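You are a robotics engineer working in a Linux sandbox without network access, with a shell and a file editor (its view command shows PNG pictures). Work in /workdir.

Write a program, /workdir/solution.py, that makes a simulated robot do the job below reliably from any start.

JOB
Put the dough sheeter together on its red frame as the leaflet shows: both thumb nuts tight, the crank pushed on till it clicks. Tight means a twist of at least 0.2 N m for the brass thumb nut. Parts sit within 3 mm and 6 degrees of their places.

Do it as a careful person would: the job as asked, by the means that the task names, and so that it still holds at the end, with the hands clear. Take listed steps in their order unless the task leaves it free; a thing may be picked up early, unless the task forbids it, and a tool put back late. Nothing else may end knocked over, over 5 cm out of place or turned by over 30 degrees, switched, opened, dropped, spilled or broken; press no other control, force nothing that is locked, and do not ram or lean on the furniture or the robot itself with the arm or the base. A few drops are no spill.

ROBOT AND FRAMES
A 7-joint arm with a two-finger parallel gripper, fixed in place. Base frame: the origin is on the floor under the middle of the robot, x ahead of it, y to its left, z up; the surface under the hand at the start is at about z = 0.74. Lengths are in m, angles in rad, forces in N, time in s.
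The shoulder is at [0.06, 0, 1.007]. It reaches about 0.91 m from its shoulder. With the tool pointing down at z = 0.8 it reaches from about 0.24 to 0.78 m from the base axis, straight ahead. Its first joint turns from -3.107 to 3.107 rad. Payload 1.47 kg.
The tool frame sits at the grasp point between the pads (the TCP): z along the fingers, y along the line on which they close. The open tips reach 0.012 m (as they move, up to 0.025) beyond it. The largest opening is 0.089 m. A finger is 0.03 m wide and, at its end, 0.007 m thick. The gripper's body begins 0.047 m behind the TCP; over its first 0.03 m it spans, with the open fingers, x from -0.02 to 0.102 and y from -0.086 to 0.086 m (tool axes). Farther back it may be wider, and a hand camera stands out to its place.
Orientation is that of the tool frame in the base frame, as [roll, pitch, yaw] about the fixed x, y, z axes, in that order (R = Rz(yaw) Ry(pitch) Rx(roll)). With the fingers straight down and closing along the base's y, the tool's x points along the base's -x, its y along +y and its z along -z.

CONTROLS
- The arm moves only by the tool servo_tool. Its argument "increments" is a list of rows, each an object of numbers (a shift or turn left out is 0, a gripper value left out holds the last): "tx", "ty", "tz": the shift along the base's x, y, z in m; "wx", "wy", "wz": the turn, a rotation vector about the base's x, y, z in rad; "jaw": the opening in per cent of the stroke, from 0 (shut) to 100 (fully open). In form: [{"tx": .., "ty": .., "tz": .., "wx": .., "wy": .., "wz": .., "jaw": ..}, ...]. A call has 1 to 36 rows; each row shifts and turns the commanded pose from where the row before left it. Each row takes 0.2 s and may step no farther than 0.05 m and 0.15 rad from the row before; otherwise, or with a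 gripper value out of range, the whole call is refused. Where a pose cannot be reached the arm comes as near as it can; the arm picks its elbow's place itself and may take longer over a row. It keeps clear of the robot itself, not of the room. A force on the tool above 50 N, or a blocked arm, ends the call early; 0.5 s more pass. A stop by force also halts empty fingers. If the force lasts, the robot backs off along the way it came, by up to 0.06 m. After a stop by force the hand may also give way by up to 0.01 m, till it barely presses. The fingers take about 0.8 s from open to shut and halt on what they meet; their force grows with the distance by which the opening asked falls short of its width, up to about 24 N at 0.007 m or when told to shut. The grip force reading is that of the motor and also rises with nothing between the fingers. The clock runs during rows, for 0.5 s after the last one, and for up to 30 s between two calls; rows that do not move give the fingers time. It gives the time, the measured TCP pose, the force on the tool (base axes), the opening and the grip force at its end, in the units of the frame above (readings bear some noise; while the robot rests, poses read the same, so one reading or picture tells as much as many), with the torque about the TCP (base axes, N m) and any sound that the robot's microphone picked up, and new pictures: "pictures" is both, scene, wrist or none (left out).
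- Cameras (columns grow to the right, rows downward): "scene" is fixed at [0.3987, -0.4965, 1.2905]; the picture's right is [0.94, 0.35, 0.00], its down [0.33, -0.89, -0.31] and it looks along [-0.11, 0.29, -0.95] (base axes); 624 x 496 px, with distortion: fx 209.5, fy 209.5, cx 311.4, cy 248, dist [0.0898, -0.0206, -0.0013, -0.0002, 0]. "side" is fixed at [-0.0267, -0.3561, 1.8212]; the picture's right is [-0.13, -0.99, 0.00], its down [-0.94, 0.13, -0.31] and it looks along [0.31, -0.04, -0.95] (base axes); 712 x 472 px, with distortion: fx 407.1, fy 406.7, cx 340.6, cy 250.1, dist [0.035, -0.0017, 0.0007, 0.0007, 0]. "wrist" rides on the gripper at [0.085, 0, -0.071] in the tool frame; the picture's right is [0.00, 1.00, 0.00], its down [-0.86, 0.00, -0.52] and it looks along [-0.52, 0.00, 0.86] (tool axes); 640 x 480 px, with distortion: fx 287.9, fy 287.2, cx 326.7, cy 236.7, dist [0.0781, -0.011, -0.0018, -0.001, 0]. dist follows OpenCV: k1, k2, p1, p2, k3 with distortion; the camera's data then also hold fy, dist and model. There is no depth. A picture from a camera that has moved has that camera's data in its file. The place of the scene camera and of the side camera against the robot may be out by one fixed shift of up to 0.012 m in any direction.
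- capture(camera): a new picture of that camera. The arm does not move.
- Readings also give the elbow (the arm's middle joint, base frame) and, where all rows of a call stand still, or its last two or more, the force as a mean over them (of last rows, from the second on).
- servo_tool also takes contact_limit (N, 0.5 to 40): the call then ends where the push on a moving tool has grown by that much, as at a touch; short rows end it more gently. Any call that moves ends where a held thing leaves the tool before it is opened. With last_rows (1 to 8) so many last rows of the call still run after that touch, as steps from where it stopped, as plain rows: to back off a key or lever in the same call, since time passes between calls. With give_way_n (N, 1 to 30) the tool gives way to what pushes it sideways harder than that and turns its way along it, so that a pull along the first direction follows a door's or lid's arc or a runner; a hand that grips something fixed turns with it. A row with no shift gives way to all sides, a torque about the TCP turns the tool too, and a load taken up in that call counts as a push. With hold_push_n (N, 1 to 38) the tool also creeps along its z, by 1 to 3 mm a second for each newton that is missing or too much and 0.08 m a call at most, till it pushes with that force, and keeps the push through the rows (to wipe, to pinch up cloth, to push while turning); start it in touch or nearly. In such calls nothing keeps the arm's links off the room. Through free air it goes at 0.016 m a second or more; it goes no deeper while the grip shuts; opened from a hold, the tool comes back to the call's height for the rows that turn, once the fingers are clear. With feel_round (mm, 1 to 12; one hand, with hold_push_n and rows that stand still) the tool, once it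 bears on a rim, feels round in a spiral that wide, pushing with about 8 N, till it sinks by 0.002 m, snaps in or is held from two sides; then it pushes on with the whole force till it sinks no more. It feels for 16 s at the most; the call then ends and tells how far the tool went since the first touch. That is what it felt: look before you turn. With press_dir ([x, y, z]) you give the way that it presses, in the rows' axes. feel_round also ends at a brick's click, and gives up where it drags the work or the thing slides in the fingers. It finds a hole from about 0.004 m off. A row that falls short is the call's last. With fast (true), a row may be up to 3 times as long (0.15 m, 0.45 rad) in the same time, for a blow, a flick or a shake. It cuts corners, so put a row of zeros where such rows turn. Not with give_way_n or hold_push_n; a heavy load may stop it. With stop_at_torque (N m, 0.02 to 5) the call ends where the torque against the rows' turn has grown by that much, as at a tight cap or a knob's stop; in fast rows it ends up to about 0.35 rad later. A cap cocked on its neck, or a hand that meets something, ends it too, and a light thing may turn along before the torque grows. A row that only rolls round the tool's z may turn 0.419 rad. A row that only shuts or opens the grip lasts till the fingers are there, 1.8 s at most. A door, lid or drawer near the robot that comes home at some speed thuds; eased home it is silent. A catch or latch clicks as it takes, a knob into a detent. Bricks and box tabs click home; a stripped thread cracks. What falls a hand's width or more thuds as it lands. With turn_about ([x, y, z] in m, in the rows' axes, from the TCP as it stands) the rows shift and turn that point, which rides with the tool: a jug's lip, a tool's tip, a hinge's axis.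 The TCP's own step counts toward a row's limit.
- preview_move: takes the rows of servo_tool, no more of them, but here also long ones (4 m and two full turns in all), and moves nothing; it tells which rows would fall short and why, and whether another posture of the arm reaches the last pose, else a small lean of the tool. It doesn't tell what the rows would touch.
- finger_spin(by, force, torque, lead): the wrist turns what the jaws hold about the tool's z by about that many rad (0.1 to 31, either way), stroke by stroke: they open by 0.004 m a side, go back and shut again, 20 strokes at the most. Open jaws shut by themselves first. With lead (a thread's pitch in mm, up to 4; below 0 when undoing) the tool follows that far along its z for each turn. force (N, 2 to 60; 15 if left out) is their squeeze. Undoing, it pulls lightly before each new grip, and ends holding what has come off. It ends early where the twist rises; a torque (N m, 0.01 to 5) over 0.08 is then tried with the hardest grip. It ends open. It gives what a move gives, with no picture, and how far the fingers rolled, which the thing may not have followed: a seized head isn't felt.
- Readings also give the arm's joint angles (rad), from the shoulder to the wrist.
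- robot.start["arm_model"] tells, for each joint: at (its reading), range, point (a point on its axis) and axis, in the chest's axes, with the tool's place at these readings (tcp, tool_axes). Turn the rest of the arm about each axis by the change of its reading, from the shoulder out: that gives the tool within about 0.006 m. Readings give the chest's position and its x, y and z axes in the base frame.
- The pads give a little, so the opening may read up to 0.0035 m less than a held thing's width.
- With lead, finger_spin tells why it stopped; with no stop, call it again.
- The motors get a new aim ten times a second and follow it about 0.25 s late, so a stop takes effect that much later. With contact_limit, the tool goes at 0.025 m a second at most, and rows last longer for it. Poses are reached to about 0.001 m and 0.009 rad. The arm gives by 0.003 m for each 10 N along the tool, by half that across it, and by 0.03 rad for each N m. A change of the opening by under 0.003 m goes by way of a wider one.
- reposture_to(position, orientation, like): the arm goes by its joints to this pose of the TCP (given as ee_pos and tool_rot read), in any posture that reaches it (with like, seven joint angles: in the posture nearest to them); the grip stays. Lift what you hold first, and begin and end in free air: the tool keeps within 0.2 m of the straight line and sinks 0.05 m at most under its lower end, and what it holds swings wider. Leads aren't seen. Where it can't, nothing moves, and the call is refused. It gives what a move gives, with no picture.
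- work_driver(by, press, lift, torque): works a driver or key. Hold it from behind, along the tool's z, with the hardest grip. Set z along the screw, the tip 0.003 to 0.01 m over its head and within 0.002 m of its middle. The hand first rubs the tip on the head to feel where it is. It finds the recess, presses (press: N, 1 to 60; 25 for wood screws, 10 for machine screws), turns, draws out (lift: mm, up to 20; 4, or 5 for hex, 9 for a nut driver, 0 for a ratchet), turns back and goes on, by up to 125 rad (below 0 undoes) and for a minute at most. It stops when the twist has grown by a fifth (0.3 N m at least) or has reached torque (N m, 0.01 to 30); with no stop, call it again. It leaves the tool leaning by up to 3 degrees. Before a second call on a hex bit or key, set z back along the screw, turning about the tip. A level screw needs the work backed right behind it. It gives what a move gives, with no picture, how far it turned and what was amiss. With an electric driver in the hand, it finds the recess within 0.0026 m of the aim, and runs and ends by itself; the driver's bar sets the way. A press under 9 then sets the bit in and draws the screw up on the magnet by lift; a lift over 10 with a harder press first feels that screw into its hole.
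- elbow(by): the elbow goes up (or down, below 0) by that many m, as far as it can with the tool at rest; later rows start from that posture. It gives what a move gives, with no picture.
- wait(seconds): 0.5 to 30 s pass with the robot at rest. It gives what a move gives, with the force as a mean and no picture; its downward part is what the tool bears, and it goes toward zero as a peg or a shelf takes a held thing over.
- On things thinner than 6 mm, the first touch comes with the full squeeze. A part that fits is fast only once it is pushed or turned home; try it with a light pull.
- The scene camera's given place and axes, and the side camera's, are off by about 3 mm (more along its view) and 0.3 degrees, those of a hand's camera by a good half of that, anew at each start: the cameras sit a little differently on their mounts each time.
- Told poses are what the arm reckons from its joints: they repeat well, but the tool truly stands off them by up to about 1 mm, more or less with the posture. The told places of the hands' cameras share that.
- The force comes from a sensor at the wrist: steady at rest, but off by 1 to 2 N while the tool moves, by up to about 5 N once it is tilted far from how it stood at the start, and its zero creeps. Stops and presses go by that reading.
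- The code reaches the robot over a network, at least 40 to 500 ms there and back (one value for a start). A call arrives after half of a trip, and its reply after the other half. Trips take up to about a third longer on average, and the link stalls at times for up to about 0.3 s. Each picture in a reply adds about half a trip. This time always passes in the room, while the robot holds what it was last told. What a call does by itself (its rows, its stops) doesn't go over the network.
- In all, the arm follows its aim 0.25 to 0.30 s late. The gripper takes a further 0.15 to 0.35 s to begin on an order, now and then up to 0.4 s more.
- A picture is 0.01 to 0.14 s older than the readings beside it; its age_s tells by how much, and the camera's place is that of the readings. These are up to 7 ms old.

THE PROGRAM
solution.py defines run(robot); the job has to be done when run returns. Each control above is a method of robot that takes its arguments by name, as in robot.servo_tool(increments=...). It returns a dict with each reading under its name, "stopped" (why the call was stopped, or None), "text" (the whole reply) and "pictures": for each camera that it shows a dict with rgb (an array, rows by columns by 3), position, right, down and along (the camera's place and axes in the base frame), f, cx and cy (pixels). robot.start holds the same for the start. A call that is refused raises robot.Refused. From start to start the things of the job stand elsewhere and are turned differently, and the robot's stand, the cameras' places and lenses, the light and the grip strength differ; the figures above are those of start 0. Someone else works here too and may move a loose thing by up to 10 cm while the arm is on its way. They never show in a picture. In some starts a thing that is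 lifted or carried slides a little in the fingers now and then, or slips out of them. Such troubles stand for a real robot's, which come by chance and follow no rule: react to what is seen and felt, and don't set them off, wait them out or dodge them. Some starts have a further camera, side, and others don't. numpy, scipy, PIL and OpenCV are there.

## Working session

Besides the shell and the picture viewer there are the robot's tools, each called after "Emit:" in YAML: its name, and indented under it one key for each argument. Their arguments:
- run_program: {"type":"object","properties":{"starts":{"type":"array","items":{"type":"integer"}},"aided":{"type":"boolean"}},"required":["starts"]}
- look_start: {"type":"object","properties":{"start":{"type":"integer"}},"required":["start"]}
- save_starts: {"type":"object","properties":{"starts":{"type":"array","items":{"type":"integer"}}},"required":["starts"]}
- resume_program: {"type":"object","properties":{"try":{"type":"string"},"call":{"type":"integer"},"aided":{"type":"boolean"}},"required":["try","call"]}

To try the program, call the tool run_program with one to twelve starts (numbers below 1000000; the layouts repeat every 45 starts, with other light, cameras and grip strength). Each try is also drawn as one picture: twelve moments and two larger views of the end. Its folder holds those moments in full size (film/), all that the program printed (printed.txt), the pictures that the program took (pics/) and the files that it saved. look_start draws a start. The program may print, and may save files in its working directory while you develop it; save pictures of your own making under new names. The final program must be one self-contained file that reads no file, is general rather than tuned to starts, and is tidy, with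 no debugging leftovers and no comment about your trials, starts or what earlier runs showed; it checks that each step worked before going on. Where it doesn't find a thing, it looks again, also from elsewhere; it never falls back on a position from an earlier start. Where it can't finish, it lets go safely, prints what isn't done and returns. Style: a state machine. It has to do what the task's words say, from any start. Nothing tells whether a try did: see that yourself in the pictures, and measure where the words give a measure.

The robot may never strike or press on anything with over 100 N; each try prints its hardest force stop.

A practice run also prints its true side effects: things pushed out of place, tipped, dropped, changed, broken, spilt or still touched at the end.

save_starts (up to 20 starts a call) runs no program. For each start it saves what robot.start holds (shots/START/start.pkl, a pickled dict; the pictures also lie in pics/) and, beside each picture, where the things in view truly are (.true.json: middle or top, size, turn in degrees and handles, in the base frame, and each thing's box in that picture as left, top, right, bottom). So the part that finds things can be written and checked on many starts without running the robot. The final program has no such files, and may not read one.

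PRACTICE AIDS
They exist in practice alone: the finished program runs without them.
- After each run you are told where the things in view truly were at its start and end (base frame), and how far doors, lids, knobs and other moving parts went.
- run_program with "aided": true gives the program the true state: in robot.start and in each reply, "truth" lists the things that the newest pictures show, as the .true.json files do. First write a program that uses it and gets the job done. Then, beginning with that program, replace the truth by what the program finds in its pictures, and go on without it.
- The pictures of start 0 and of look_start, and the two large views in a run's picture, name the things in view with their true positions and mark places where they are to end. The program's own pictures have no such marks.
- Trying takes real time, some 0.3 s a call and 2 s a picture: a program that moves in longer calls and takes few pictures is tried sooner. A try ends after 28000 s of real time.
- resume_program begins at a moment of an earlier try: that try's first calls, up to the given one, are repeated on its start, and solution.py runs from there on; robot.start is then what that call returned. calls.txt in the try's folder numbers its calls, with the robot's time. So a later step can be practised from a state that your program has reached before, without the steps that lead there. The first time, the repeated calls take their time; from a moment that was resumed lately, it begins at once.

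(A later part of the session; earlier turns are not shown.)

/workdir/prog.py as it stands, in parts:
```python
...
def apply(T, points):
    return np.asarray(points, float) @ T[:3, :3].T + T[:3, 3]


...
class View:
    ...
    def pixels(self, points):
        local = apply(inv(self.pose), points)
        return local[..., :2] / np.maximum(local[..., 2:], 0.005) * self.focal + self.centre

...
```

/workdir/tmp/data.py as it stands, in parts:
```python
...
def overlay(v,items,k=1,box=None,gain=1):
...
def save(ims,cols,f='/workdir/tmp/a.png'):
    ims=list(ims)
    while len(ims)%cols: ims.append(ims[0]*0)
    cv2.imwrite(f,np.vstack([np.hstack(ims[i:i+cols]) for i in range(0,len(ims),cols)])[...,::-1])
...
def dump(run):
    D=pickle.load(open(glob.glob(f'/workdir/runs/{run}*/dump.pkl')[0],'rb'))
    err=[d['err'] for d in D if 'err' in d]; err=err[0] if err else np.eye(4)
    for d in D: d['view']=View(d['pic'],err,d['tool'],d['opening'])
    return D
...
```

```bash
cd /workdir; cat src/d_vision.py; cat tmp/dry.py tmp/data.py; cat res.py lg.py ed.py build.py
```

```text
# ---------------------------------------------------------------- pictures

Outline = collections.namedtuple("Outline", "index pixels normals weights share")
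Support = collections.namedtuple("Support", "rating share amount")

EDGE_BY_CHANCE = 30
MAP_CORNER, MAP_CELL, MAP_SIZE = np.array([-0.5, -1.05]), 0.003, (540, 700)


@functools.cache
def undistortion(lens, size):
    fx, fy, cx, cy = lens[:4]
    K = np.array([[fx, 0, cx], [0, fy, cy], [0, 0, 1]])
    return cv2.initUndistortRectifyMap(K, np.array(lens[4:]), None, K, size, cv2.CV_32F)


def blur(image, sigma):
    return cv2.GaussianBlur(image, (0, 0), sigma)


def disc(radius):
    return cv2.getStructuringElement(cv2.MORPH_ELLIPSE, (2 * radius + 1, 2 * radius + 1))


def ramp(values, low, high):
    return np.clip((values - low) / (high - low), 0, 1)


class View:
    """A picture of the hand camera, freed of distortion, with the camera's pose."""

    def __init__(self, picture, camera_error, tool, opening):
        lens = (picture["f"], picture["fy"], picture["cx"], picture["cy"], *np.ravel(picture["dist"]).tolist())
        self.height, self.width = picture["rgb"].shape[:2]
        columns, rows = undistortion(lens, (self.width, self.height))
        self.focal, self.centre = np.array(lens[:2]), np.array(lens[2:4])
        self.image = blur(cv2.remap(picture["rgb"].astype(np.float32), columns, rows, cv2.INTER_CUBIC), 0.5)
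        inside = (columns > 1) & (columns < self.width - 2) & (rows > 1) & (rows < 0.92 * self.height)
        self.usable = cv2.erode(inside.astype(np.uint8), disc(3), borderValue=0) > 0
        self.told = pose(picture["position"])
        self.told[:3, :3] = Rotation.from_matrix(
            np.array([picture["right"], picture["down"], picture["along"]]).T).as_matrix()
        self.pose = self.told @ camera_error
        self.tool, self.hand = tool, fingers_at(opening)
        self.tints, self.widened = {}, {}

    @property
    def eye(self):
        return self.pose[:3, 3]

    def pixels(self, points):
        local = apply(inv(self.pose), points)
        return local[..., :2] / np.maximum(local[..., 2:], 0.005) * self.focal + self.centre

    def cells(self, points, offsets):
        """The column and row of each point under each offset, held to the picture's border."""
        x, y, z = (apply(inv(self.pose), points).T.astype(np.float32)[:, None, :]
                   + (offsets @ self.pose[:3, :3]).T.astype(np.float32)[:, :, None])
        z = np.maximum(z, 0.005)
        return [np.clip(c / z * np.float32(self.focal[k]) + np.float32(self.centre[k] + 0.5), 0, size - 1).astype(int)
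                for k, (c, size) in enumerate(((x, self.width), (y, self.height)))]

    def on_level(self, pixels, z):
        """Where the rays through these pixels meet the height z."""
        flat = (np.atleast_2d(pixels) - self.centre) / self.focal
        rays = np.c_[flat, np.ones(len(flat))] @ self.pose[:3, :3].T
        return self.eye + rays * (z - self.eye[2]) / np.minimum(rays[:, 2:], -0.05)

    def at(self, image, pixels):
        """The image's values at these pixels, and 0 outside it."""
        u, v = np.round(pixels).astype(int).T
        inside = (u >= 0) & (u < self.width) & (v >= 0) & (v < self.height)
        return image[v * inside, u * inside] * inside

    def covers(self, point, radius):
        """Whether a good part of a ball round the point shows."""
        ring = point + 0.6 * radius * np.array([[0, 0, 0], [1, 0, 0], [-1, 0, 0], [0, 1, 0], [0, -1, 0]])
        return self.at(self.clear, self.pixels(ring)).sum() >= 2

    def silhouette(self, shape, T, grow=0):
        mask = np.zeros((self.height, self.width), np.uint8)
        for solid in shape.solids:
            points = apply(T, solid)
            if apply(inv(self.pose), points)[:, 2].min() > 0.005:
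                cv2.fillConvexPoly(mask, cv2.convexHull(self.pixels(points).round().astype(np.int32)), 1)
        return cv2.dilate(mask, disc(grow)) > 0

    def clear(self):
        """The pixels that the hand does not cover."""
        return self.usable & ~self.silhouette(self.hand, self.tool, 4)

    def slopes(self):
        smooth = blur(self.image, 0.5)
        return [cv2.Sobel(smooth, cv2.CV_32F, dx, 1 - dx, scale=1 / 8) for dx in (1, 0)]

    def steepness(self):
        return np.sqrt(sum(slope ** 2 for slope in self.slopes()).sum(axis=2))

    def edge_maps(self):
        """For each of twelve directions, how well each pixel passes for an edge across it, in per cent."""
        gx, gy = self.slopes()
        xx, xy, yy = ((a * b).sum(axis=2) for a, b in ((gx, gx), (gx, gy), (gy, gy)))
        maps = []
        for angle in np.arange(12) * np.pi / 12:
            c, s = np.float32(np.cos(angle)), np.float32(np.sin(angle))
            square = np.maximum(c * c * xx + 2 * c * s * xy + s * s * yy, 0)
            across, along = np.sqrt(square), np.sqrt(np.maximum(xx + yy - square, 0))
            line = cv2.line(np.zeros((3, 3), np.uint8), (round(1 - c), round(1 - s)), (round(1 + c), round(1 + s)), 1)
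            crest = across / (cv2.dilate(across, line) + 1e-3)
            straight = ramp(across / (across + along + 1e-3), 0.55, 0.75)
            maps.append((100 * ramp(across, 2.5, 9) * straight * ramp(crest, 0.45, 0.9) + 0.5).astype(np.uint8))
        return np.array(maps)

    def evidence(self, grow):
        """The edge maps, widened: above 0 for an edge, below 0 for none, 0 where nothing shows."""
        if grow not in self.widened:
            kernel = np.ones((grow + 1, grow + 1), np.uint8)
            maps = np.array([cv2.dilate(m, kernel) for m in self.edge_maps], np.int8)
            self.widened = dict(list(self.widened.items())[-1:]) | {grow: (maps - EDGE_BY_CHANCE) * self.clear}
        return self.widened[grow]

    def chroma(self):
        logs = np.log(np.maximum(blur(self.image, 0.8), 0) + 4)
        return logs[..., [0, 2]] - logs[..., [1]]

    def dark(self):
        brightness = self.image.max(axis=2)
        return cv2.dilate((brightness < 0.3 * np.median(brightness)).astype(np.float32), disc(2))

    def tint(self, name, table_chroma):
        """How well each pixel goes with a colour, judged against that of the table."""
        if name not in self.tints:
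            red, blue = np.moveaxis(self.chroma - table_chroma, 2, 0)
            if name == "red":
                fit_ = ramp(red, 0.45, 0.6) * ramp(blue, -0.25, -0.15)
            elif name == "blue":
                fit_ = ramp(blue - red, 0.4, 0.6) * ramp(blue, 0.2, 0.3)
            elif name == "yellow":
                fit_ = ramp(-blue, 0.4, 0.55)
            elif name == "brown":
                fit_ = ramp(red, 0.12, 0.2) * ramp(-blue, 0.05, 0.12) * ramp(blue, -0.6, -0.45)
            elif name == "green":
                fit_ = ramp(-red, 0.25, 0.4) * ramp(-blue, -0.25, -0.15)
            elif name == "bare":
                fit_ = (blur(np.hypot(red, blue), 1.5) < 0.06) & (blur(self.steepness, 1.5) < 5.5)
            else:
                busy = cv2.morphologyEx((self.steepness > 9).astype(np.float32), cv2.MORPH_CLOSE, disc(3))
                fit_ = np.maximum(busy, ramp(blur(np.hypot(red, blue), 1.0), 0.05, 0.1))
            self.tints[name] = (fit_ * self.clear).astype(np.float16)
        return self.tints[name].astype(np.float32)

    def from_above(self, image, z):
        """The image laid on the height z, in the cells of the table's map."""
        seen = inv(self.pose) @ shift(*MAP_CORNER, z)
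        K = np.array([[self.focal[0], 0, self.centre[0]], [0, self.focal[1], self.centre[1]], [0, 0, 1]])
        H = K @ np.c_[seen[:3, :2] * MAP_CELL, seen[:3, 3]]
        flat = cv2.warpPerspective(image.astype(np.float32), H, MAP_SIZE, flags=cv2.WARP_INVERSE_MAP | 1)
        return flat * (np.add.outer(H[2, 1] * np.arange(MAP_SIZE[1]), H[2, 0] * np.arange(MAP_SIZE[0])) > -H[2, 2])

    def outline(self, shape, T, blockers=(), most=900):
        """The shape's edge points that show in the picture."""
        index = shape.edges_seen(apply(inv(T), self.eye), most)
        points = apply(T, shape.points[index])
        pixels = self.pixels(points)
        keep = self.at(self.usable, pixels) & ((points - self.eye) @ self.pose[:3, 2] > 0.03)
        for other, place, margin in [(self.hand, self.tool, 0.0015)] + [(s, P, -2e-4) for s, P in blockers]:
            if keep.any():
                keep[keep] = ~other.hides(apply(inv(place), points[keep]), apply(inv(place), self.eye), margin)
        share = keep.sum() / max(len(keep), 1)
        index, points, pixels = index[keep], points[keep], pixels[keep]
        along = self.pixels(points + shape.lengths[index, None] * shape.tangents[index] @ T[:3, :3].T) - pixels
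        lengths = np.linalg.norm(along, axis=1) + 1e-9
        return Outline(index, pixels, along[:, ::-1] * [1, -1] / lengths[:, None], np.minimum(lengths / 4, 1), share)

    def nearest_edges(self, pixels, normals, reach):
        """How far along each normal the picture's nearest edge lies, and how strong it is."""
        steps = np.arange(-reach - 1.5, reach + 1.51, 0.5)
        line = pixels[:, None] + normals[:, None] * steps[None, :, None]
        profile = 0
        for aside in (-1.5, 0, 1.5):
            spots = (line + aside * (normals[:, ::-1] * [-1, 1])[:, None]).astype(np.float32)
            profile = profile + cv2.remap(self.image, spots[..., 0], spots[..., 1], cv2.INTER_CUBIC) / 3
        slope, steps = np.linalg.norm(profile[:, 2:] - profile[:, :-2], axis=2), steps[2:-2]
        before, here, after = slope[:, :-2], slope[:, 1:-1], slope[:, 2:]
        merit = (here >= np.maximum(before, after)) * np.minimum(here, 25) * np.exp(-(steps / reach) ** 2)
        pick = np.arange(len(pixels)), merit.argmax(axis=1)
        a, b, c = before[pick], here[pick], after[pick]
        offsets = steps[pick[1]] + np.clip(0.25 * (a - c) / np.minimum(a - 2 * b + c, -1e-6), -0.5, 0.5)
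        return offsets, b * (merit[pick] > 0)

    def equations(self, shape, T, blockers, reach):
        """The normal equations for a small (shift, turn) of T in its own axes."""
        index, pixels, normals, weights, _ = self.outline(shape, T, blockers)
        if len(index) == 0:
            return np.zeros((6, 6)), np.zeros(6)
        offsets, strengths = self.nearest_edges(pixels, normals, reach)
        weights = weights * ramp(strengths, 3, 13) / (1 + (offsets / (0.35 * reach)) ** 2)
        seen = inv(self.pose) @ T
        local = apply(seen, shape.points[index])
        flat = normals * self.focal / local[:, 2:]
        pull = np.c_[flat, -np.sum(flat * local[:, :2], axis=1) / local[:, 2]] @ seen[:3, :3]
        J = np.c_[pull, np.cross(shape.points[index], pull)]
        return J.T @ (J * weights[:, None]), J.T @ (weights * offsets)

    def support(self, shape, T, blockers=()):
        """How far above chance the picture bears out the edges that show, their share of all, and their amount."""
        _, pixels, normals, weights, share = self.outline(shape, T, blockers)
        if len(pixels) < 8:
            return Support(0.0, 0.0, 0.0)
        offsets, _ = self.nearest_edges(pixels, normals, 2)
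        u, v = np.round(pixels + normals * np.clip(offsets, -0.8, 0.8)[:, None]).astype(int).T
        found = np.average(self.edge_maps[direction_bins(normals), v, u], weights=weights)
        return Support((float(found) - EDGE_BY_CHANCE) / 100, share, weights.sum())


def direction_bins(normals):
    return np.round(np.arctan2(normals[:, 1], normals[:, 0]) * 12 / np.pi).astype(int) % 12


def spread(shifts, turns, axes=np.eye(4)):
    """Prior weights for a pose that is unsure by these shifts and turns; axes is that pose in their frame."""
    carry = adjoint(axes)
    return carry.T @ np.diag(np.r_[np.broadcast_to(shifts, 3), np.broadcast_to(turns, 3)] ** -2.0) @ carry


def level_freedom(T):
    """Prior weights for a thing that can only slide and turn on a level surface."""
    return spread((0.01, 0.01, 1e-4), (1e-3, 1e-3, 0.3), moved(T, -T[:3, 3]))


def fit(shape, start, views, prior, blockers=(), reaches=(3, 2, 2, 1.5, 1.5)):
    """The pose near start at which the shape's edges lie on those in the pictures."""
    T = start
    for reach in reaches:
        H, g = prior.copy(), -prior @ twist_of(inv(start) @ T)
        for view in views:
            dH, dg = view.equations(shape, T, blockers, reach)
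            H, g = H + dH, g + dg
        step = np.linalg.solve(H, g)
        T = T @ pose(step[:3], step[3:])
    return T


def backing(shape, T, views, blockers=()):
    """The support of several pictures taken together."""
    rating, share, amount = np.array([view.support(shape, T, blockers) for view in views]).T
    return Support(rating @ amount / max(amount.sum(), 1e-6), share.max(), amount.sum())


def calibrate(shape, start, views):
    """Fits the camera's offset on its mount together with one thing's pose; gives both."""
    views = [view for view in views if view.covers(apply(start, shape.middle), shape.radius)]
    starts = [start @ rot_z(yaw) for yaw in np.linspace(-0.016, 0.016, 5)]
    seen = [fit(shape, scan(shape, starts, [view], grid_of(0.009, 0.001), 0.001)[0][1], [view],
                spread(0.004, (0.004, 0.004, 0.05))) for view in views]
    T, error = start, np.eye(4)
    prior = np.zeros((12, 12))
    prior[:6, :6], prior[6:, 6:] = level_freedom(start), spread((0.002, 0.002, 0.005), 0.004)
    for reach in (2, 3, 3, 2, 2, 1.5, 1.5):
        H, g = prior.copy(), -prior @ np.r_[twist_of(inv(start) @ T), twist_of(error)]
        for view, place in zip(views, seen):
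            view.pose = view.told @ error
            dH, dg = view.equations(shape, place, (), reach)
            dg = dg + dH @ twist_of(inv(T) @ place)
            carry = -adjoint(inv(T) @ view.pose)
            slack = dH @ carry @ np.linalg.inv(carry.T @ dH @ carry + spread(0.0004, 0.001)) @ carry.T
            both = np.c_[np.eye(6), carry]
            H, g = H + both.T @ (dH - slack @ dH) @ both, g + both.T @ (dg - slack @ dg)
        step = np.linalg.solve(H, g)
        T, error = T @ pose(step[:3], step[3:6]), error @ pose(step[6:9], step[9:])
        seen = [T] * len(views)
    return T, error


def grid_of(span, step, axes=((1, 0, 0), (0, 1, 0))):
    """Offsets that fill a disc in the plane of two axes."""
    line = np.arange(-round(span / step), round(span / step) + 1) * step
    return np.array([(a, b) for a in line for b in line if np.hypot(a, b) <= span + step / 2]) @ np.array(axes)


def scan(shape, starts, views, grid, step, tints=None, blockers=()):
    """Tries each start under each offset of the grid; gives each one's best (score, pose), best first."""
    found = []
    for T in starts:
        edges, colour, shown = np.zeros((3, len(grid)))
        for n, view in enumerate(views):
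            index = shape.edges_seen(apply(inv(T), view.eye), 220)
            if blockers:
                index = view.outline(shape, T, blockers, 400)[0]
            if len(index) < 8:
                continue
            points = apply(T, shape.points[index])
            along = view.pixels(points + 1e-4 * shape.tangents[index] @ T[:3, :3].T) - view.pixels(points)
            distance = np.median(np.linalg.norm(points - view.eye, axis=1))
            maps = view.evidence(int(np.clip(round(step * view.focal[0] / distance), 1, 12)))
            u, v = view.cells(points, grid)
            edges += maps[direction_bins(along[:, ::-1] * [1, -1]), v, u].mean(axis=1) / 100
            shown += view.clear[v, u].mean(axis=1)
            if tints:
                u, v = view.cells(apply(T, shape.inner[:30]), grid)
                colour += ((tints[n][v, u] - 0.5) * view.clear[v, u]).mean(axis=1)
        scores = (edges + 0.4 * colour) / (shown + 0.3)
        found.append((scores.max(), moved(T, grid[scores.argmax()])))
    return sorted(found, key=first, reverse=True)
# kinematic dry run of the state machine: no physics, perfect vision
from data import *
import prog as S, time, sys
NAMES=dict(frame=FRAME,tray=TRAY,drive=DRIVE,idler=IDLER,white=WHITE,blue=BLUE,table=FEED,bridge=BRIDGE,nut=NUT,crank=CRANK)
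class Fake:
    Refused=KeyError
    def __init__(s,n):
        s.start=pickle.load(open(f'/workdir/shots/{n}/start.pkl','rb')); s.ch=Kinematics(s.start); s.T=toolof(s.start); s.w=0.089; s.job=None; s.short=0
    def reply(s,stopped=None):
        q=s.ch.solve([s.T])[0][0]
        return {'ee_pos':s.T[:3,3].copy(),'tool_rot':Rotation.from_matrix(s.T[:3,:3]).as_euler('xyz'),'joint angles':q,'gripper_width':s.w,'stopped':stopped,'text':'heard: snap','pictures':{}}
    def servo_tool(s,increments,**k):
        for r in increments:
            p=s.T[:3,3]+[r.get(a,0) for a in('tx','ty','tz')]; s.T=pose(rotvec=[r.get(a,0) for a in('wx','wy','wz')])@s.T; s.T[:3,3]=p
            if 'jaw' in r: s.w=r['jaw']*0.00089 or s.job.plan.grasp.width
        q,ok=s.ch.solve([s.T])
        if not ok[0]:
            F=s.ch.forward(q)[0][0]; e=np.linalg.norm((F-s.T)[:3,3])
            if e>0.008: s.T=F; s.short+=1
        return s.reply()
    def reposture_to(s,position,orientation,like):
        s.T=pose(position); s.T[:3,:3]=Rotation.from_euler('xyz',orientation).as_matrix(); return s.reply()
    def elbow(s,by): return s.reply()
    def finger_spin(s,**k):
        s.T=moved(s.T,(s.job.part.pose[2,3]+NUT_TO_TOOL-s.T[2,3])*UP); return s.reply('rose to the torque')
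Arm.view=lambda s:None
class Dry(Job):
    note=lambda *a:None
    def see_held(s,v): s.part.pose=s.arm.tool@s.held
    def see_frame(s,v): pass
    def check(s): return s.tick_off
    def find(s):
        s.msg.append('LOST'); return None
def layout(n,rng=None):
    r=Fake(n); job=r.job=Dry(r); job.msg=[]
    sc=job.scene=Scene.__new__(Scene); sc.things=[]; sc.log=[]; sc.top=np.zeros(MAP_SIZE[::-1],np.uint8)
    tr=truth(n); xs=[T[0,3] for k,T in tr]
    a,b=((np.array([min(0.29,min(xs)-0.05),-0.62])-MAP_CORNER)/MAP_CELL).astype(int),((np.array([0.95,0.65])-MAP_CORNER)/MAP_CELL).astype(int)
    sc.top[a[1]:b[1],a[0]:b[0]]=1; sc.bare=sc.top.copy()
    for k,T in sorted(tr,key=lambda t:t[0]!='frame'): sc.add(NAMES[k],T)
    job.frame=f=sc.things[0]; job.frame_seen=True
    b=heading(f.middle); u=np.array([np.cos(b),np.sin(b),0])
    for d in np.arange(0.1,0.3,0.005):
        L=moved(shift(*f.middle[:2],TABLE_Z)@rot_z(b),d*u)
        if all(gap(LEAFLET.shape,L,t.shape,t.pose,0.03)>0.024 for t in sc.things): sc.add(LEAFLET,L); break
    R=[t for t in sc.things if t.kind in(DRIVE,IDLER)]
    if len(R)==2:
        c=(R[0].pose[:3,3]+R[1].pose[:3,3])/2; sc.add(REST,shift(*c[:2],TABLE_Z)@rot_z(heading(R[0].pose[:3,0])))
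    job.planner=Planner(job.arm.chain,sc)
    sc.match=lambda kind,spot,*a:(0.5,job.part.pose)
    sc.long_end=lambda p,v:(0.5,p.pose)
    return job
def go(job,state,hook=None):
    S.print=lambda *a:job.msg.append('!'+' '.join(map(str,a)))
    while state:
        name=state.__name__
        if hook: state=hook(job,state) or state
        state=job.advance(state)
        if name=='choose' and job.plan and state==job.approach:
            p=job.plan; job.msg.append(f"{job.part.kind.name.split()[0][:3]}{'*' if p.place.goal.seat is None else ''}{p.cost:.1f}/{np.degrees(tilt_of(p.pick.tool)):.0f}/{np.degrees(tilt_of(p.place.tool)):.0f}")
        if job.setbacks>3: break
    return ' '.join(job.msg)
if __name__=='__main__':
    for n in map(int,sys.argv[1:]):
        t=time.time(); job=layout(n); print(n,len(job.scene.things),go(job,job.choose_crank_side),'short',job.arm.robot.short,f'{time.time()-t:.0f}s',flush=True)
import sys; sys.path.insert(0,'/workdir')
from prog import *
import pickle,json,glob
STARTS=[0,1,2,3,6,7,8,9,10,11,12,13]
def toolof(r):
    T=pose(r['ee_pos']); T[:3,:3]=Rotation.from_euler('xyz',r['tool_rot']).as_matrix(); return T
def viewof(r,err=np.eye(4)): return View(r['pictures']['wrist'],err,toolof(r),r['gripper_width'])
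def survey(s):
    st,log=pickle.load(open(sorted(glob.glob(f'/workdir/runs/*_start{s}/survey.pkl'))[-1],'rb'))
    return st,[viewof(r) for r in log]
def truth(s):
    best={}
    L=max((json.load(open(f))['things'] for f in glob.glob(f'/workdir/shots/{s}/pics/*.true.json')),key=len)
    out=[]
    for t in L:
        n=t['name']; c=t['centre']; T=pose((c[0],c[1],0.74),(0,0,np.radians(t['yaw'])))
        k={'sheeter frame':'frame','crumb tray':'tray','long drive roller':'drive','short roller':'idler','white bearing block':'white','blue gap block':'blue','feed table':'table','top bridge':'bridge','brass thumb nut':'nut','crank':'crank'}[n]
        if k=='white' and t['tilt']>90: T=T@shift(0,0,0.02)@rot_x(np.pi)
        if k=='crank': T=T@shift(-0.02)
        if k=='drive': T=T@rot_z(-np.pi/2)@shift(-0.011,0,0.0227)
        if k=='idler': T=T@rot_z(-np.pi/2)@shift(0,0,0.0227)
        out.append((k,T))
    return out
SH=dict(frame=Shape(frame_solids()),tray=Shape(tray_solids()),drive=Shape(roller_solids(True)),idler=Shape(roller_solids(False)),white=Shape(block_solids(20,False),1),blue=Shape(block_solids(31.5,True),1),table=Shape(table_solids()),bridge=Shape(bridge_solids()),nut=Shape(nut_solids(),1),crank=Shape(crank_solids(),1.5))
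def overlay(v,items,k=1,box=None,gain=1):
    im=np.clip(v.image*gain,0,255).astype(np.uint8); x0,y0=0,0
    if box is not None: x0,y0,x1,y1=box; im=im[y0:y1,x0:x1]
    im=cv2.resize(im,None,fx=k,fy=k,interpolation=cv2.INTER_CUBIC)
    for it in items:
        S,T=it[:2]; px=v.outline(S,T,it[2] if len(it)>2 else ())[1]
        for p in px:
            q=(p-[x0,y0]+0.5)*k-0.5; cv2.circle(im,(int(q[0]*16),int(q[1]*16)),8,(0,255,0),-1,cv2.LINE_AA,4)
    return im
def save(ims,cols,f='/workdir/tmp/a.png'):
    ims=list(ims)
    while len(ims)%cols: ims.append(ims[0]*0)
    cv2.imwrite(f,np.vstack([np.hstack(ims[i:i+cols]) for i in range(0,len(ims),cols)])[...,::-1])
np.set_printoptions(precision=2,suppress=True,linewidth=200)
KINDS={k.name:k for k in (FRAME,LEAFLET,REST,TIN,TRAY,WHITE,BLUE,DRIVE,IDLER,FEED,BRIDGE,NUT,CRANK)}
def dump(run):
    D=pickle.load(open(glob.glob(f'/workdir/runs/{run}*/dump.pkl')[0],'rb'))
    err=[d['err'] for d in D if 'err' in d]; err=err[0] if err else np.eye(4)
    for d in D: d['view']=View(d['pic'],err,d['tool'],d['opening'])
    return D
def scene_at(D,i):
    sc=Scene([d['view'] for d in D[:11]])
    for n,p,s,_ in D[i]['things']: sc.add(KINDS[n],p).seat=s
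    return sc
def chain(run):
    return Kinematics(pickle.load(open('/workdir/shots/2/start.pkl','rb')))
def job_at(run,call):
    import os; cwd=os.getcwd(); os.chdir('/workdir/tmp')
    import solution as S; os.chdir(cwd)
    class R: start=pickle.load(open('/workdir/shots/2/start.pkl','rb')); Refused=KeyError
    job=S.Job(R); S.thaw(job,pickle.load(open(glob.glob(f'/workdir/runs/{run}*/st_{call}.pkl')[0],'rb'))); return S,job
def mapim(S,job,spots=()):
    sc=job.scene; im=np.dstack([sc.top*80+sc.bare*80]*3).astype(np.uint8)
    for t in sc.things:
        for p in apply(t.pose,t.shape.probes): cv2.circle(im,((p[:2]-MAP_CORNER)/MAP_CELL).astype(int).tolist(),1,(255,255,0) if t is job.part else (255,0,0),-1)
    for p in spots: cv2.circle(im,((p[:2]-MAP_CORNER)/MAP_CELL).astype(int).tolist(),4,(0,255,0),-1)
    cv2.circle(im,((-MAP_CORNER)/MAP_CELL).astype(int).tolist(),6,(0,0,255),-1)
    return im[::-1]
# res.py RUN CALL [STATE] [extra dev files]: builds solution.py that resumes from a saved state
import sys,pickle,base64,zlib,subprocess
run,call=sys.argv[1:3]; rest=sys.argv[3:]
state=[a for a in rest if not a.endswith('.py')]; files=[a for a in rest if a.endswith('.py')]
d=pickle.load(open(f'/workdir/runs/{run}/st_{call}.pkl','rb')); d['model']=pickle.load(open('/workdir/shots/0/start.pkl','rb'))['arm_model']
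open('/workdir/tmp/frozen.py','w').write(f"import pickle,base64,zlib\nFROZEN=pickle.loads(zlib.decompress(base64.b64decode({base64.b64encode(zlib.compress(pickle.dumps(d)))!r})))\nCALL0={call}\nSTATE={state[0] if state else None!r}\n")
subprocess.run(['python3','/workdir/build.py','/workdir/tmp/frozen.py',*files,'/workdir/dv/log.py']); print(d['state'])
# lg.py RUN [from-pattern] [n lines] : compact log
import sys,glob,re
f=sorted(glob.glob(f'/workdir/runs/{sys.argv[1]}*/log.txt'))
mode=sys.argv[2] if len(sys.argv)>2 else ''
for p in f:
    L=open(p).read().split('\n'); print('#####',p.split('/')[-2])
    L=[re.sub(r'\s+',' ',l).replace('[ ','[').replace('; the commanded pose is now the measured one','').replace('contact_limit','cl').replace("'",'') for l in L]
    if mode in('','s'):
        out=[];cur=''
        for l in L:
            if l.startswith('== choose') : out.append(cur); cur=''
            elif l.startswith('== approach'): cur+=' '+l[12:].split(' cpu')[0]+':'
            elif l.startswith(' plan') and 'plan' not in cur: cur+=' plan'+re.sub(r'grasp |pick |place |open \d+ |tilt ',lambda m:{'g':'g','p':'p','o':'','t':'/'}[m.group(0)[0]],l[5:]).replace(' /','/')
            elif l.startswith(' look'): cur+=' L'+l.split()[1]
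            elif l.startswith(' held'): cur+=' H'+l.split()[1]
            elif l.startswith((' lower',' felt',' spun',' leant')): cur+=' '+l.split()[0]+str([round(float(x),1) for x in re.findall(r'-?\d+\.?\d*',l)][:3]).replace(' ','')
            elif l.startswith(' check'): X=[float(x) for x in re.findall(r'-?\d+\.?\d*',l)]; cur+=f' C{X[0]}/{X[1]},{sum(x*x for x in X[2:5])**.5:.1f}mm,{sum(x*x for x in X[5:8])**.5:.0f}'
            elif l.startswith(('!!','cam',' sides','== find','== recover','== set_down','== finish','== give')) or 'Error' in l or 'File' in l: cur+=" "+re.sub(r" cpu\d+ MB\d+","",l)[:110]
            elif 'heard' in l: cur+=' '+l.split()[0]+re.search(r'heard: [^|]*',l).group(0)
            if 'passed its limit' in l: cur+=' '+l.split()[0]+'FORCESTOP'
        print('\n'.join(out+[cur]))
    else:
        a,b=map(int,mode.split('-')); on=False
        for l in L:
            m=re.match(r' #(\d+) ',l)
            if m: on=a<=int(m.group(1))<=b
            if on: print(re.sub(r'q357 \S+ \S+ \S+ el \S+','',l)[:420] if len(sys.argv)<4 else l[:420])
def sub(f,a,b):
    f='/workdir/src/'+f+'.py' if '.' not in f else f
    s=open(f).read(); assert a in s,(f,a); open(f,'w').write(s.replace(a,b))
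def cut(f,a,b,new):
    f='/workdir/src/'+f+'.py' if '.' not in f else f
    s=open(f).read(); i=s.index(a); j=s.index(b,i) if b else len(s); open(f,'w').write(s[:i]+new+s[j:])
import glob,sys
s=''.join(open(f).read() for f in sorted(glob.glob('/workdir/src/*.py')))
open('/workdir/prog.py','w').write(s)
for f in sys.argv[1:]: s+='\n'+open(f).read()
open('/workdir/solution.py','w').write(s)
```

```bash
cd /workdir; python3 lg.py '034_start11' | cut -c1-1500; ls runs/034_start11/*.jpg | xargs -n1 basename | tr '\n' ' '; cat m.py
```

```text
##### 034_start11
 cam [1.13 -1. 1.11 -1.78 4.71 1.45] frame55 leafl44 tin27 topbr60 crumb54 blueb50 blueb44 thumb61 thumb60 shor
  sides [8.35 inf]
 plan 4.0 g1.3 p2.1/0 p0.7/0 crumb tray: L0.6 H0.49 H0.36 H0.44 lower[0.3,-0.5,3.6] felt[0.4,-1.1,2.2] felt[-3.3,-1.6,1.4] C0.49/0.5,2.6mm,32 C0.46/0.5,2.9mm,69 !! crumb tray, check: it does not sit in its seat == recover crumb tray
 plan 3.2 g1.3 p1.3/4 p0.7/0 crumb tray: L0.52 H0.42 H0.43 H0.4 lower[-0.3,-0.3,5.5] felt[2.4,0.0,2.1] felt[1.4,-0.9,2.4] C0.44/0.51,6.3mm,99 C0.43/0.56,2.7mm,103 !! crumb tray, check: it does not sit in its seat == recover crumb tray
 plan 3.4 g0.0 p1.5/6 p1.9/0 crumb tray: L0.5 !! crumb tray, approach: it lies otherwise than it seemed == recover crumb tray
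 !! crumb tray, choose: the hand finds no way to take it == recover crumb tray == find crumb tray
 plan 2.9 g1.3 p0.9/0 p0.7/0 crumb tray: L0.52 H0.46 H0.42 H0.43 lower[-0.1,0.4,1.5] C0.62/0.62,0.9mm,14
 plan 1.8 g0.4 p0.2/0 p1.3/0 white block: L0.56 H0.5 H0.31 H0.52 lower[-0.8,-0.2,0.5] C0.43/0.39,3.6mm,4
 plan 3.4 g1.3 p0.4/20 p1.7/20 white block: L0.5 H0.52 H0.49 H0.54 lower[0.2,0.1,0.0] C0.3/0.45,4.6mm,50 C0.39/0.39,0.4mm,12
 plan 0.7 g0.0 p0.0/0 p0.7/12 long drive roller: L0.42 H0.44 H0.57 H0.51 lower[0.0,0.2,0.4] C0.46/0.46,0.4mm,23
 plan 0.8 g0.4 p0.1/10 p0.3/10 blue block: L0.58 H0.5 H0.5 H0.55 lower[-0.4,0.2,-0.3] C0.5/0.5,0.6mm,19
 plan 0.8 g0.6 p0.0/0 p0.2/0 blue block: L0.57 H0.45 H0.57 H0.55 lower[0.5,0.6,0.4] C0.46/0.45,0.8mm,25
 plan 1.2 g0.2 p0.4/10 p0.5/15 short roller: L0.26 H0.47 H0.55 H0.61 lower[0.7,0.7,0.7] C0.53/0.52,0.6mm,5
 plan 2.4 g1.3 p0.4/20 p0.8/20 white block: L0.55 H0.47 H0.47 H0.43 lower[0.2,-0.1,0.1] C0.54/0.53,0.3mm,9
 plan 2.4 g1.3 p0.4/20 p0.8/20 white block: L0.55 H0.49 !! white block, carry: stopped in row 9: the held thing left the tool == recover white block == find white block
 plan 2.4 g1.3 p0.4/20 p0.8/20 white block: L0.55 H0.53 H0.46 H0.46 lower[-0.0,-0.0,-0.3] C0.5/0.49,0.5mm,33
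 plan 0.9 g0.1 p0.7/0 p0.1/0 feed table: L0.57 H0.58 H0.61 H0.65 leant[0.0,-0.2,3.0] lower[0.1,0.0,0.4] C0.59/0.59,0.5mm,5
 plan 1.0 g0.1 p0.8/0 p0.2/0 feed table: L0.6 H0.55 H0.52 H0.55 leant[0.1,0.0,2.2] lower[-0.5,-0.2,0.3] C0.53/0.54,1.9mm,22
 plan 1.0 g0.1 p0.8/0 p0.2/0
 plan 0.2 g0.0 p0.2/0 p0.0/0 top bridge: L0.51 H0.52 H0.53 H0.43 lower[-0.1,-0.3,0.7] C0.53/0.53,0.9mm,7
 plan 0.2 g0.0 p0.1/10 p0.1/10 thumb nut: L0.55 thumb nut: L0.54 !! thumb nut, grasp: the fingers did not close on the part == recover thumb nut
 plan 0.2 g0.0 p0.1/10 p0.1/10 thumb nut: L-0.32 !! thumb nut, approach: it is not where it was == recover thumb nut == find thumb nut
 plan 0.2 g0.0 p0.1/10 p0.1/10 thumb nut: L0.56 thumb nut: L0.54 thumb nut: L0.55 H0.47 !! thumb nut, carry: stopped in row 12: the held thing left the tool == recover thumb nut == find thumb nut
 plan 0.5 g0.0 p0.5/0 p0.0/0 thumb nut: L0.34 !! thumb nut, grasp: stopped in row 7: the held thing left the tool == recover thumb nut == find thumb nut
 !! thumb nut, choose: the hand finds no way to take it !! left: [(thumb nut, 2), (crank, 1)]
v_003_survey.jpg v_005_survey.jpg v_007_survey.jpg v_009_survey.jpg v_011_survey.jpg v_013_survey.jpg v_015_survey.jpg v_017_survey.jpg v_019_survey.jpg v_021_survey.jpg v_023_survey.jpg v_025_survey.jpg v_026_survey.jpg v_029_survey.jpg v_032_approach.jpg v_036_carry.jpg v_038_align.jpg v_050_check.jpg v_053_approach.jpg v_057_carry.jpg v_059_align.jpg v_071_check.jpg v_074_approach.jpg v_077_find.jpg v_078_find.jpg v_079_find.jpg v_081_approach.jpg v_085_carry.jpg v_087_align.jpg v_094_check.jpg v_096_approach.jpg v_100_carry.jpg v_102_align.jpg v_109_check.jpg v_111_approach.jpg v_115_carry.jpg v_117_align.jpg v_127_check.jpg v_130_approach.jpg v_134_carry.jpg v_136_align.jpg v_143_check.jpg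 v_145_approach.jpg v_149_carry.jpg v_151_align.jpg v_158_check.jpg v_160_approach.jpg v_164_carry.jpg v_166_align.jpg v_173_check.jpg v_175_approach.jpg v_179_carry.jpg v_181_align.jpg v_188_check.jpg v_190_approach.jpg v_194_carry.jpg v_196_align.jpg v_203_check.jpg v_205_approach.jpg v_209_carry.jpg v_213_find.jpg v_214_find.jpg v_215_find.jpg v_217_approach.jpg v_221_carry.jpg v_223_align.jpg v_230_check.jpg v_232_approach.jpg v_236_carry.jpg v_238_align.jpg v_246_check.jpg v_248_approach.jpg v_252_carry.jpg v_254_align.jpg v_262_check.jpg v_263_review.jpg v_264_review.jpg v_265_review.jpg v_267_approach.jpg v_271_carry.jpg v_273_align.jpg v_280_check.jpg v_282_approach.jpg v_284_approach.jpg v_291_approach.jpg v_293_find.jpg v_294_find.jpg v_295_find.jpg v_297_approach.jpg v_299_approach.jpg v_301_approach.jpg v_305_carry.jpg v_309_find.jpg v_310_find.jpg v_311_find.jpg v_313_approach.jpg v_320_find.jpg v_321_find.jpg v_322_find.jpg import sys,cv2,numpy as np,glob
# m.py run cols [crop=x0,y0,x1,y1] [k=scale] names...
run=sys.argv[1]; cols=int(sys.argv[2]); crop=None; k=1; ims=[]
for a in sys.argv[3:]:
    if a.startswith('crop='): crop=list(map(int,a[5:].split(','))); continue
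    if a.startswith('k='): k=float(a[2:]); continue
    if a.startswith('run='): run=a[4:]; continue
    fs=sorted(glob.glob(f'/workdir/runs/{run}*/'+(f'v_{a}*.jpg' if a[0]!='p' else f'pics/{a[1:]}*wrist.png')))
    for f in fs:
        im=cv2.imread(f)
        if crop: im=im[crop[1]:crop[3],crop[0]:crop[2]]
        im=cv2.resize(im,None,fx=k,fy=k,interpolation=cv2.INTER_CUBIC if k>1 else cv2.INTER_AREA)
        if crop or a[0]=='p': cv2.putText(im,f.split('/')[-1][:9],(5,20),0,0.6,(0,255,255),2)
        ims.append(im)
while len(ims)%cols: ims.append(ims[0]*0)
cv2.imwrite('/workdir/tmp/a.png',np.vstack([np.hstack(ims[i:i+cols]) for i in range(0,len(ims),cols)]))
```

```bash
cd /workdir; python3 lg.py '034_start11' 30-75 | cut -c1-260
```

```text
##### 034_start11
 #30 t97.0 servo30 [385. 74.3 844.6] F [0.1 -0.2 0.2] M [0.03 0.02 0.01] w50.8  
 #31 t98.1 elbow0 {by: 0.3} [385.1 74.5 844.6] F [0.1 -0.2 0.3] M [0.03 0.03 0.01] w50.8  out of reach, approached as far as the arm can: row 1
 #32 t99.2 servo2 [384.9 74.9 815.3] F [0. -0.2 0.2] M [0.04 0.02 0.01] w50.8  PIC 
 look 0.6 [0.2 0.6 0. -0.17 -0.27 17.35]
 plan 4.0 grasp 1.3 pick 2.1 tilt 0 open 51 place 0.7 tilt 0
== grasp crumb tray cpu72 MB494
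 #33 t101.0 servo1 [384.6 73.8 795.4] F [-0.4 -0.2 0.1] M [0.04 -0.04 0. ] w50.8 q357 [0.68 0.15 1.7 ] el 1.3 
 #34 t102.8 servo6 {cl: 8} [385.6 75.2 767.9] F [0. -0.1 0.4] M [0.02 0.02 0. ] w50.8  
 #35 t104.6 servo1 [385.9 74.8 768. ] F [0. -0.2 0.4] M [0.03 0.01 0.01] w35.1  
 #36 t106.6 servo7 [385.7 74.8 807.9] F [0. -0.2 0.1] M [0.02 0.01 0. ] w35.1  PIC 
== carry crumb tray cpu72 MB494
 held 0.49 [-0.02 -0.18 -0. 1.41 0.16 -4.51] [0.49 0.43 0.43 0.39 0.35]
 #37 t111.2 servo16 [614.9 27.5 941.8] F [0.1 -0.1 0.2] M [0. 0.02 0.01] w34.8  PIC 
== align crumb tray cpu73 MB494
 held 0.36 [-1.93 0.19 2.84 -0.98 52.76 -0.42] [0.26 0.23 0.36 0.34 0.26]
 frame 0.55 248.96 [-0.24 0.16 0.02 -0.09 -0.08 -0.53]
 miss [-1.76 -0.08 157.79 1.68 -49.08 3.38]
 #38 t118.5 servo31 {cl: 8} [617.8 27.4 794.9] F [-0.2 -0.1 0. ] M [0.02 -0.03 0.01] w34.8  PIC 
 held 0.44 [0.01 -0.09 -0.01 -0.01 0.07 2.09] [0.44 0.37 0.37 0.29 0.25]
 frame 0.51 305.57 [-0.25 -0.11 0.14 0.52 0.21 -0.86]
 miss [-0.27 -0.14 11.92 -7.01 -9.89 -7.45]
 #39 t120.2 servo2 {cl: 8} [619.1 27.9 794.8] F [-0.2 0. 0.1] M [0. -0.05 0. ] w34.8  
== insert crumb tray cpu74 MB494
 #40 t123.3 servo15 {cl: 6, give_way_n: 3.0} [618.4 27.1 786.5] F [-0.5 -0.4 0.6] M [0.06 -0.04 0.01] w34.8  stopped in row 13: TOUCH
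 lower [0.26 -0.52 3.61 -0.96 -6.94 2.27]
 #41 t140.6 servo4 {press_dir: [-0.0, -0.0, -1.0], hold_push_n: 8, feel_round: 3} [618.2 26.6 785.4] F [1.9 1.8 8. ] M [-0.02 -0.09 -0.33] w34.8 q357 [0.39 -0.29 0.3 ] el 1.22 the tool went since the first touch: [-0.0024, -0.0008, -0.001]
 felt [0.44 -1.14 2.17 6.3 -17.92 12.94]
 #42 t142.0 servo4 {press_dir: [-0.0, -0.0, -1.0], hold_push_n: 1} [614.8 26.1 784.3] F [1.5 1.9 0.1] M [0.1 0.04 0.01] w34.8 q357 [0.39 -0.28 0.3 ] el 1.22 
 felt [-3.28 -1.65 1.44 5.23 -5.94 3.96]
== release crumb tray cpu74 MB494
 #43 t143.2 servo3 {give_way_n: 2} [614.8 26.1 784.3] F [1.3 1.9 0.1] M [0.1 0.02 0.01] w34.8 q357 [0.39 -0.28 0.3 ] el 1.22 
 #44 t144.7 servo1 [614.7 24.7 784.3] F [0. -0.2 0.3] M [0.03 0. 0.01] w48.9 q357 [0.39 -0.28 0.3 ] el 1.22 
 #45 t146.5 servo6 [614.8 25. 824.8] F [0.1 -0.3 0.2] M [0.05 0.02 0. ] w48.9  
 #46 t148.3 servo6 [614.7 24.5 930.1] F [0.2 -0.2 -0.3] M [0.04 0.05 0. ] w48.9  
== check crumb tray cpu74 MB494
 #47 t149.2 servo1 [614.8 24.5 930. ] F [0.1 0. 0. ] M [0. 0.02 0. ] w48.9  PIC 
 frame 0.53 380.33 [0.15 0.08 0.22 -0.07 -0.11 0.29]
 check [0.49 0.5 ] [-1.97 0.42 -1.61 -31.49 2.44 -1.38] 216.06
 #48 t154.2 servo16 [587.2 30.8 970.6] F [-0.1 -0.5 -0.1] M [0.08 -0.02 0. ] w88.8  PIC 
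 #49 t158.3 servo17 [587.5 29.3 970.3] F [0. -0.4 0. ] M [0.06 0.01 0.01] w88.8  PIC 
 #50 t162.4 servo17 [587. 28.7 970.2] F [0.1 -0.4 0. ] M [0.05 0.02 0.01] w88.8  PIC 
 check [0.46 0.5 ] [-0.52 -0.07 2.85 64.11 -23.15 10. ] 812.17
!! crumb tray, check: it does not sit in its seat
== recover crumb tray cpu76 MB494
 #51 t164.6 servo1 [587. 28.7 970.3] F [0. -0.4 0.2] M [0.06 0. 0.01] w88.8  
== choose crumb tray cpu76 MB494
 plan 3.2 grasp 1.3 pick 1.3 tilt 4 open 51 place 0.7 tilt 0
== approach crumb tray cpu76 MB494
 #52 t169.8 servo18 [614.4 27. 894.8] F [0. -0.5 0.2] M [0.09 0. 0.01] w50.8  
 #53 t171.0 servo3 [614.7 26.7 834.3] F [-0.1 -0.2 0. ] M [0.04 -0.01 0.01] w50.8  PIC 
 look 0.52 [1.55 -1.54 0. -0.22 -0.73 -7.89]
 plan 3.2 grasp 1.3 pick 1.3 tilt 4 open 51 place 0.7 tilt 0
== grasp crumb tray cpu77 MB494
 #54 t172.6 servo1 [615.6 25.1 814.9] F [-0.1 -0.2 0. ] M [0.04 -0.01 0.01] w50.8  
 #55 t174.7 servo7 {cl: 8} [615.9 25.4 783. ] F [0.2 -0.1 0.1] M [0.02 0.03 0.01] w50.8  
 #56 t176.6 servo1 [615.9 25. 783.2] F [0.1 0.3 0.1] M [0.03 0.01 0.02] w35.6  
 #57 t178.6 servo7 [616.3 24.9 823.4] F [0. -0.4 -0.2] M [0.06 0. 0.01] w35.6  PIC 
== carry crumb tray cpu77 MB494
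 held 0.42 [0.07 -0.17 0.09 -1.5 0.46 -3.79] [0.42 0.37 0.33 0.29 0.29]
 #58 t180.8 servo5 [615.2 27.7 936.2] F [0.2 -0.4 -0.1] M [0.05 0.03 0.01] w35.1  PIC 
== align crumb tray cpu77 MB494
 held 0.43 [-0. -0.32 -0. -3. 0.16 -2.56] [0.43 0.36 0.39 0.23 0.38]
 frame 0.54 254.08 [-0.4 -0.16 -0.04 0. 0.08 0.06]
 miss [-0.76 0.32 156.45 -2.63 3.4 3.32]
 #59 t187.9 servo30 {cl: 8} [615. 28.1 791. ] F [-0.1 -0.2 -0.1] M [0.04 -0.01 0.01] w35.1  PIC 
 held 0.4 [0.01 -0.14 0.01 -2.18 0.05 0.72] [0.4 0.35 0.31 0.23 0.26]
 frame 0.48 299.61 [0.23 0.02 0.02 0.34 0.07 0.08]
 miss [-0.49 0.8 11. 0.49 -4.6 3.52]
 #60 t189.6 servo2 {cl: 8} [615.6 27.3 791.2] F [0. -0.1 -0.3] M [0.02 -0.01 0.01] w35.1  
== insert crumb tray cpu79 MB494
 #61 t192.4 servo15 {cl: 6, give_way_n: 3.0} [615.3 26.9 785.3] F [-0.2 -0.1 1.1] M [0.06 0.06 0.01] w35.1  stopped in row 11: TOUCH
 lower [-0.32 -0.29 5.52 2.53 3.39 2.52]
 #62 t209.6 servo4 {press_dir: [-0.0, -0.0, -1.0], hold_push_n: 8, feel_round: 3} [617.6 27.7 782.3] F [-1.1 1.9 8.3] M [0.02 0.22 -0.03] w34.8  the tool went since the first touch: [0.0013, 0.0006, -0.0027]
 felt [2.35 0.04 2.07 0.59 -12.61 23.51]
 #63 t211.0 servo4 {press_dir: [-0.0, -0.0, -1.0], hold_push_n: 1} [616.5 26.6 782.7] F [2.1 1.8 0.1] M [0.07 0.01 -0.18] w34.8  
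 felt [1.45 -0.86 2.37 2.55 -16.6 15.53]
== release crumb tray cpu79 MB494
 #64 t212.3 servo3 {give_way_n: 2} [616.5 26.6 782.7] F [2.1 1.7 0.2] M [0.08 0.03 -0.18] w34.8  
 #65 t213.5 servo1 [616.2 26. 782.4] F [0.1 -0.4 0.1] M [0.06 0.02 0.01] w48.9  
 #66 t215.3 servo6 [616.3 26.2 822.1] F [0.2 -0.2 0.2] M [0.05 0.02 0. ] w48.9  
 #67 t217.2 servo6 [616. 26.5 929.8] F [0.1 -0.3 -0.2] M [0.05 0.03 0.01] w48.9  
== check crumb tray cpu79 MB494
 #68 t218.0 servo1 [616.2 26.4 929.7] F [0.1 -0.4 -0.1] M [0.06 0.02 0.01] w48.9  PIC 
 frame 0.54 366.99 [0.01 -0. 0.08 -0.06 -0.02 0.59]
 check [0.44 0.51] [0.3 -0.58 6.26 97.24 -19.17 3.59] 213.35
 #69 t223.1 servo16 [588.3 29.2 970.3] F [0.1 -0.3 0. ] M [0.05 0.02 0.01] w88.8  PIC 
 #70 t227.2 servo17 [587.9 31.8 970.7] F [0.3 -0.4 -0.1] M [0.05 0.05 0.01] w88.8  PIC 
 #71 t231.3 servo17 [587.8 29.6 970.3] F [0.1 -0.4 -0.1] M [0.07 0.03 0. ] w88.8  PIC 
 check [0.43 0.56] [-0.96 -0.61 2.48 102.22 -13.66 2.95] 812.73
!! crumb tray, check: it does not sit in its seat
== recover crumb tray cpu80 MB494
 #72 t233.4 servo1 [588. 29.6 970.5] F [0.1 -0.3 -0.1] M [0.06 0.02 0.01] w88.8  
== choose crumb tray cpu80 MB494
 plan 3.4 grasp 0.0 pick 1.5 tilt 6 open 51 place 1.9 tilt 0
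== approach crumb tray cpu86 MB494
 #73 t244.1 servo18 [626.3 24.5 895.4] F [0.2 -0.1 0.1] M [0.03 0.03 0.01] w50.8  
 #74 t245.3 servo3 [626.3 24.8 836.1] F [0.3 -0.3 -0.3] M [0.06 0.05 0.01] w50.8  PIC 
 look 0.5 [1.3 -0.47 0.01 0.22 -0.38 -3.26]
!! crumb tray, approach: it lies otherwise than it seemed
 plan 3.4 grasp 0.0 pick 1.5 tilt 6 open 51 place 1.9 tilt 0
== recover crumb tray cpu87 MB494
 #75 t248.6 servo7 [625.9 25. 930.8] F [0.2 -0.2 -0.5] M [0.04 0.03 0.01] w50.8  
== choose crumb tray cpu87 MB494
!! crumb tray, choose: the hand finds no way to take it
== recover crumb tray cpu129 MB494
```

```bash
cd /workdir; python3 m.py 034_start11 2 038 050 059 071
```

```text
(no output)
```

View /workdir/tmp/a.png

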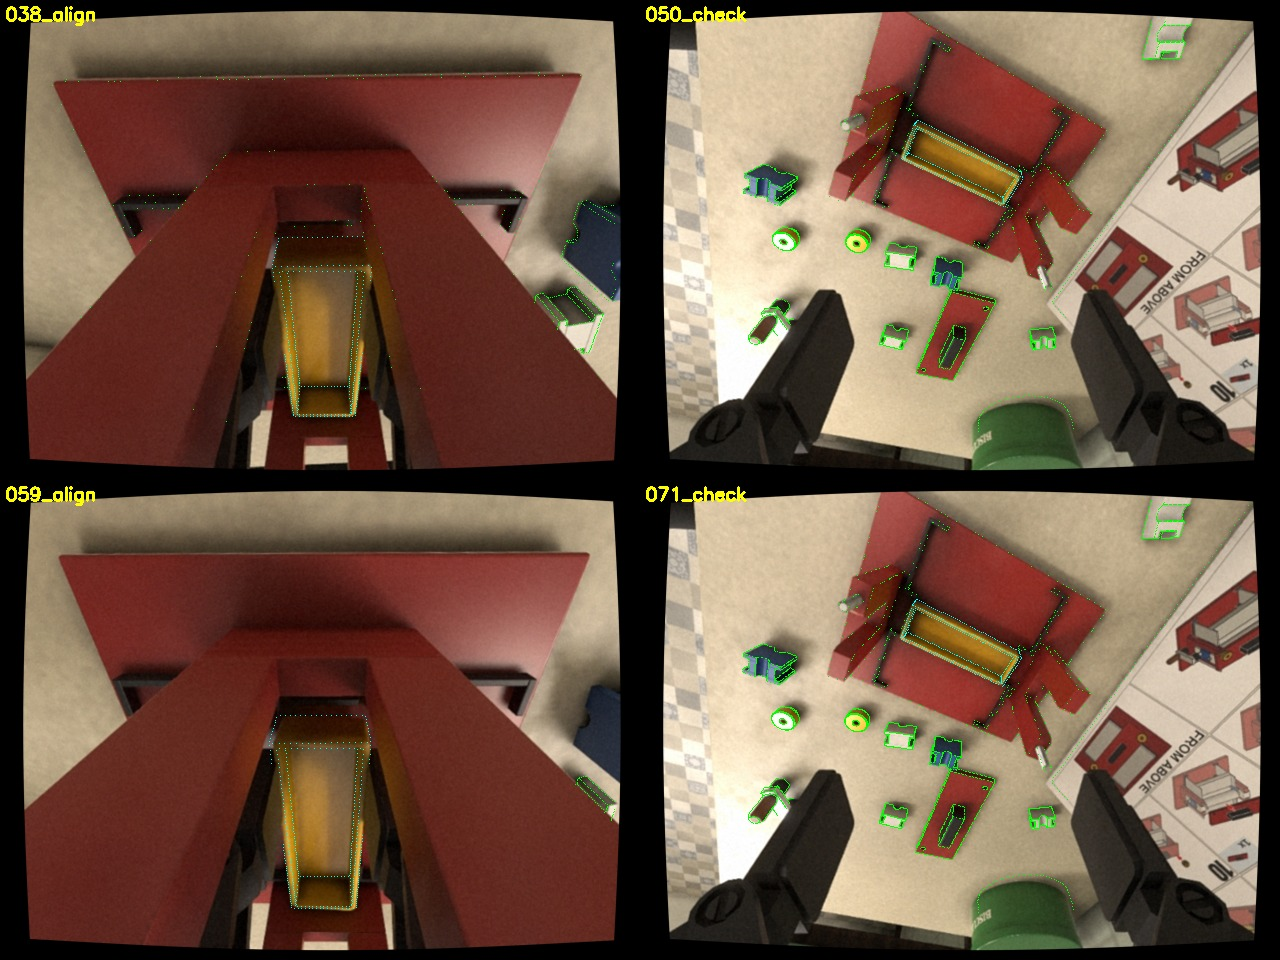

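```bash
cd /workdir/tmp; cat > t60.py <<'E'
from data import *
D=dump('034_start11')
ims=[]
for d in D:
    if d['call'] in (47,48,68,69,70,94):
        v=d['view']
        last=[e for e in D if 'things' in e and e['call']>=d['call']][0]
        F=last['things'][0][1]
        c=v.pixels(apply(F,[0,0,0.02])).astype(int); x0,y0=np.clip(c[0]-105,0,430),np.clip(c[1]-80,0,320)
        im=overlay(v,[],3,(x0,y0,x0+210,y0+160),1.7); cv2.putText(im,str(d['call']),(5,20),0,0.7,(255,255,0),2); ims.append(im)
save(ims,2)
E
OMP_NUM_THREADS=1 python3 t60.py
```

```text
(no output)
```

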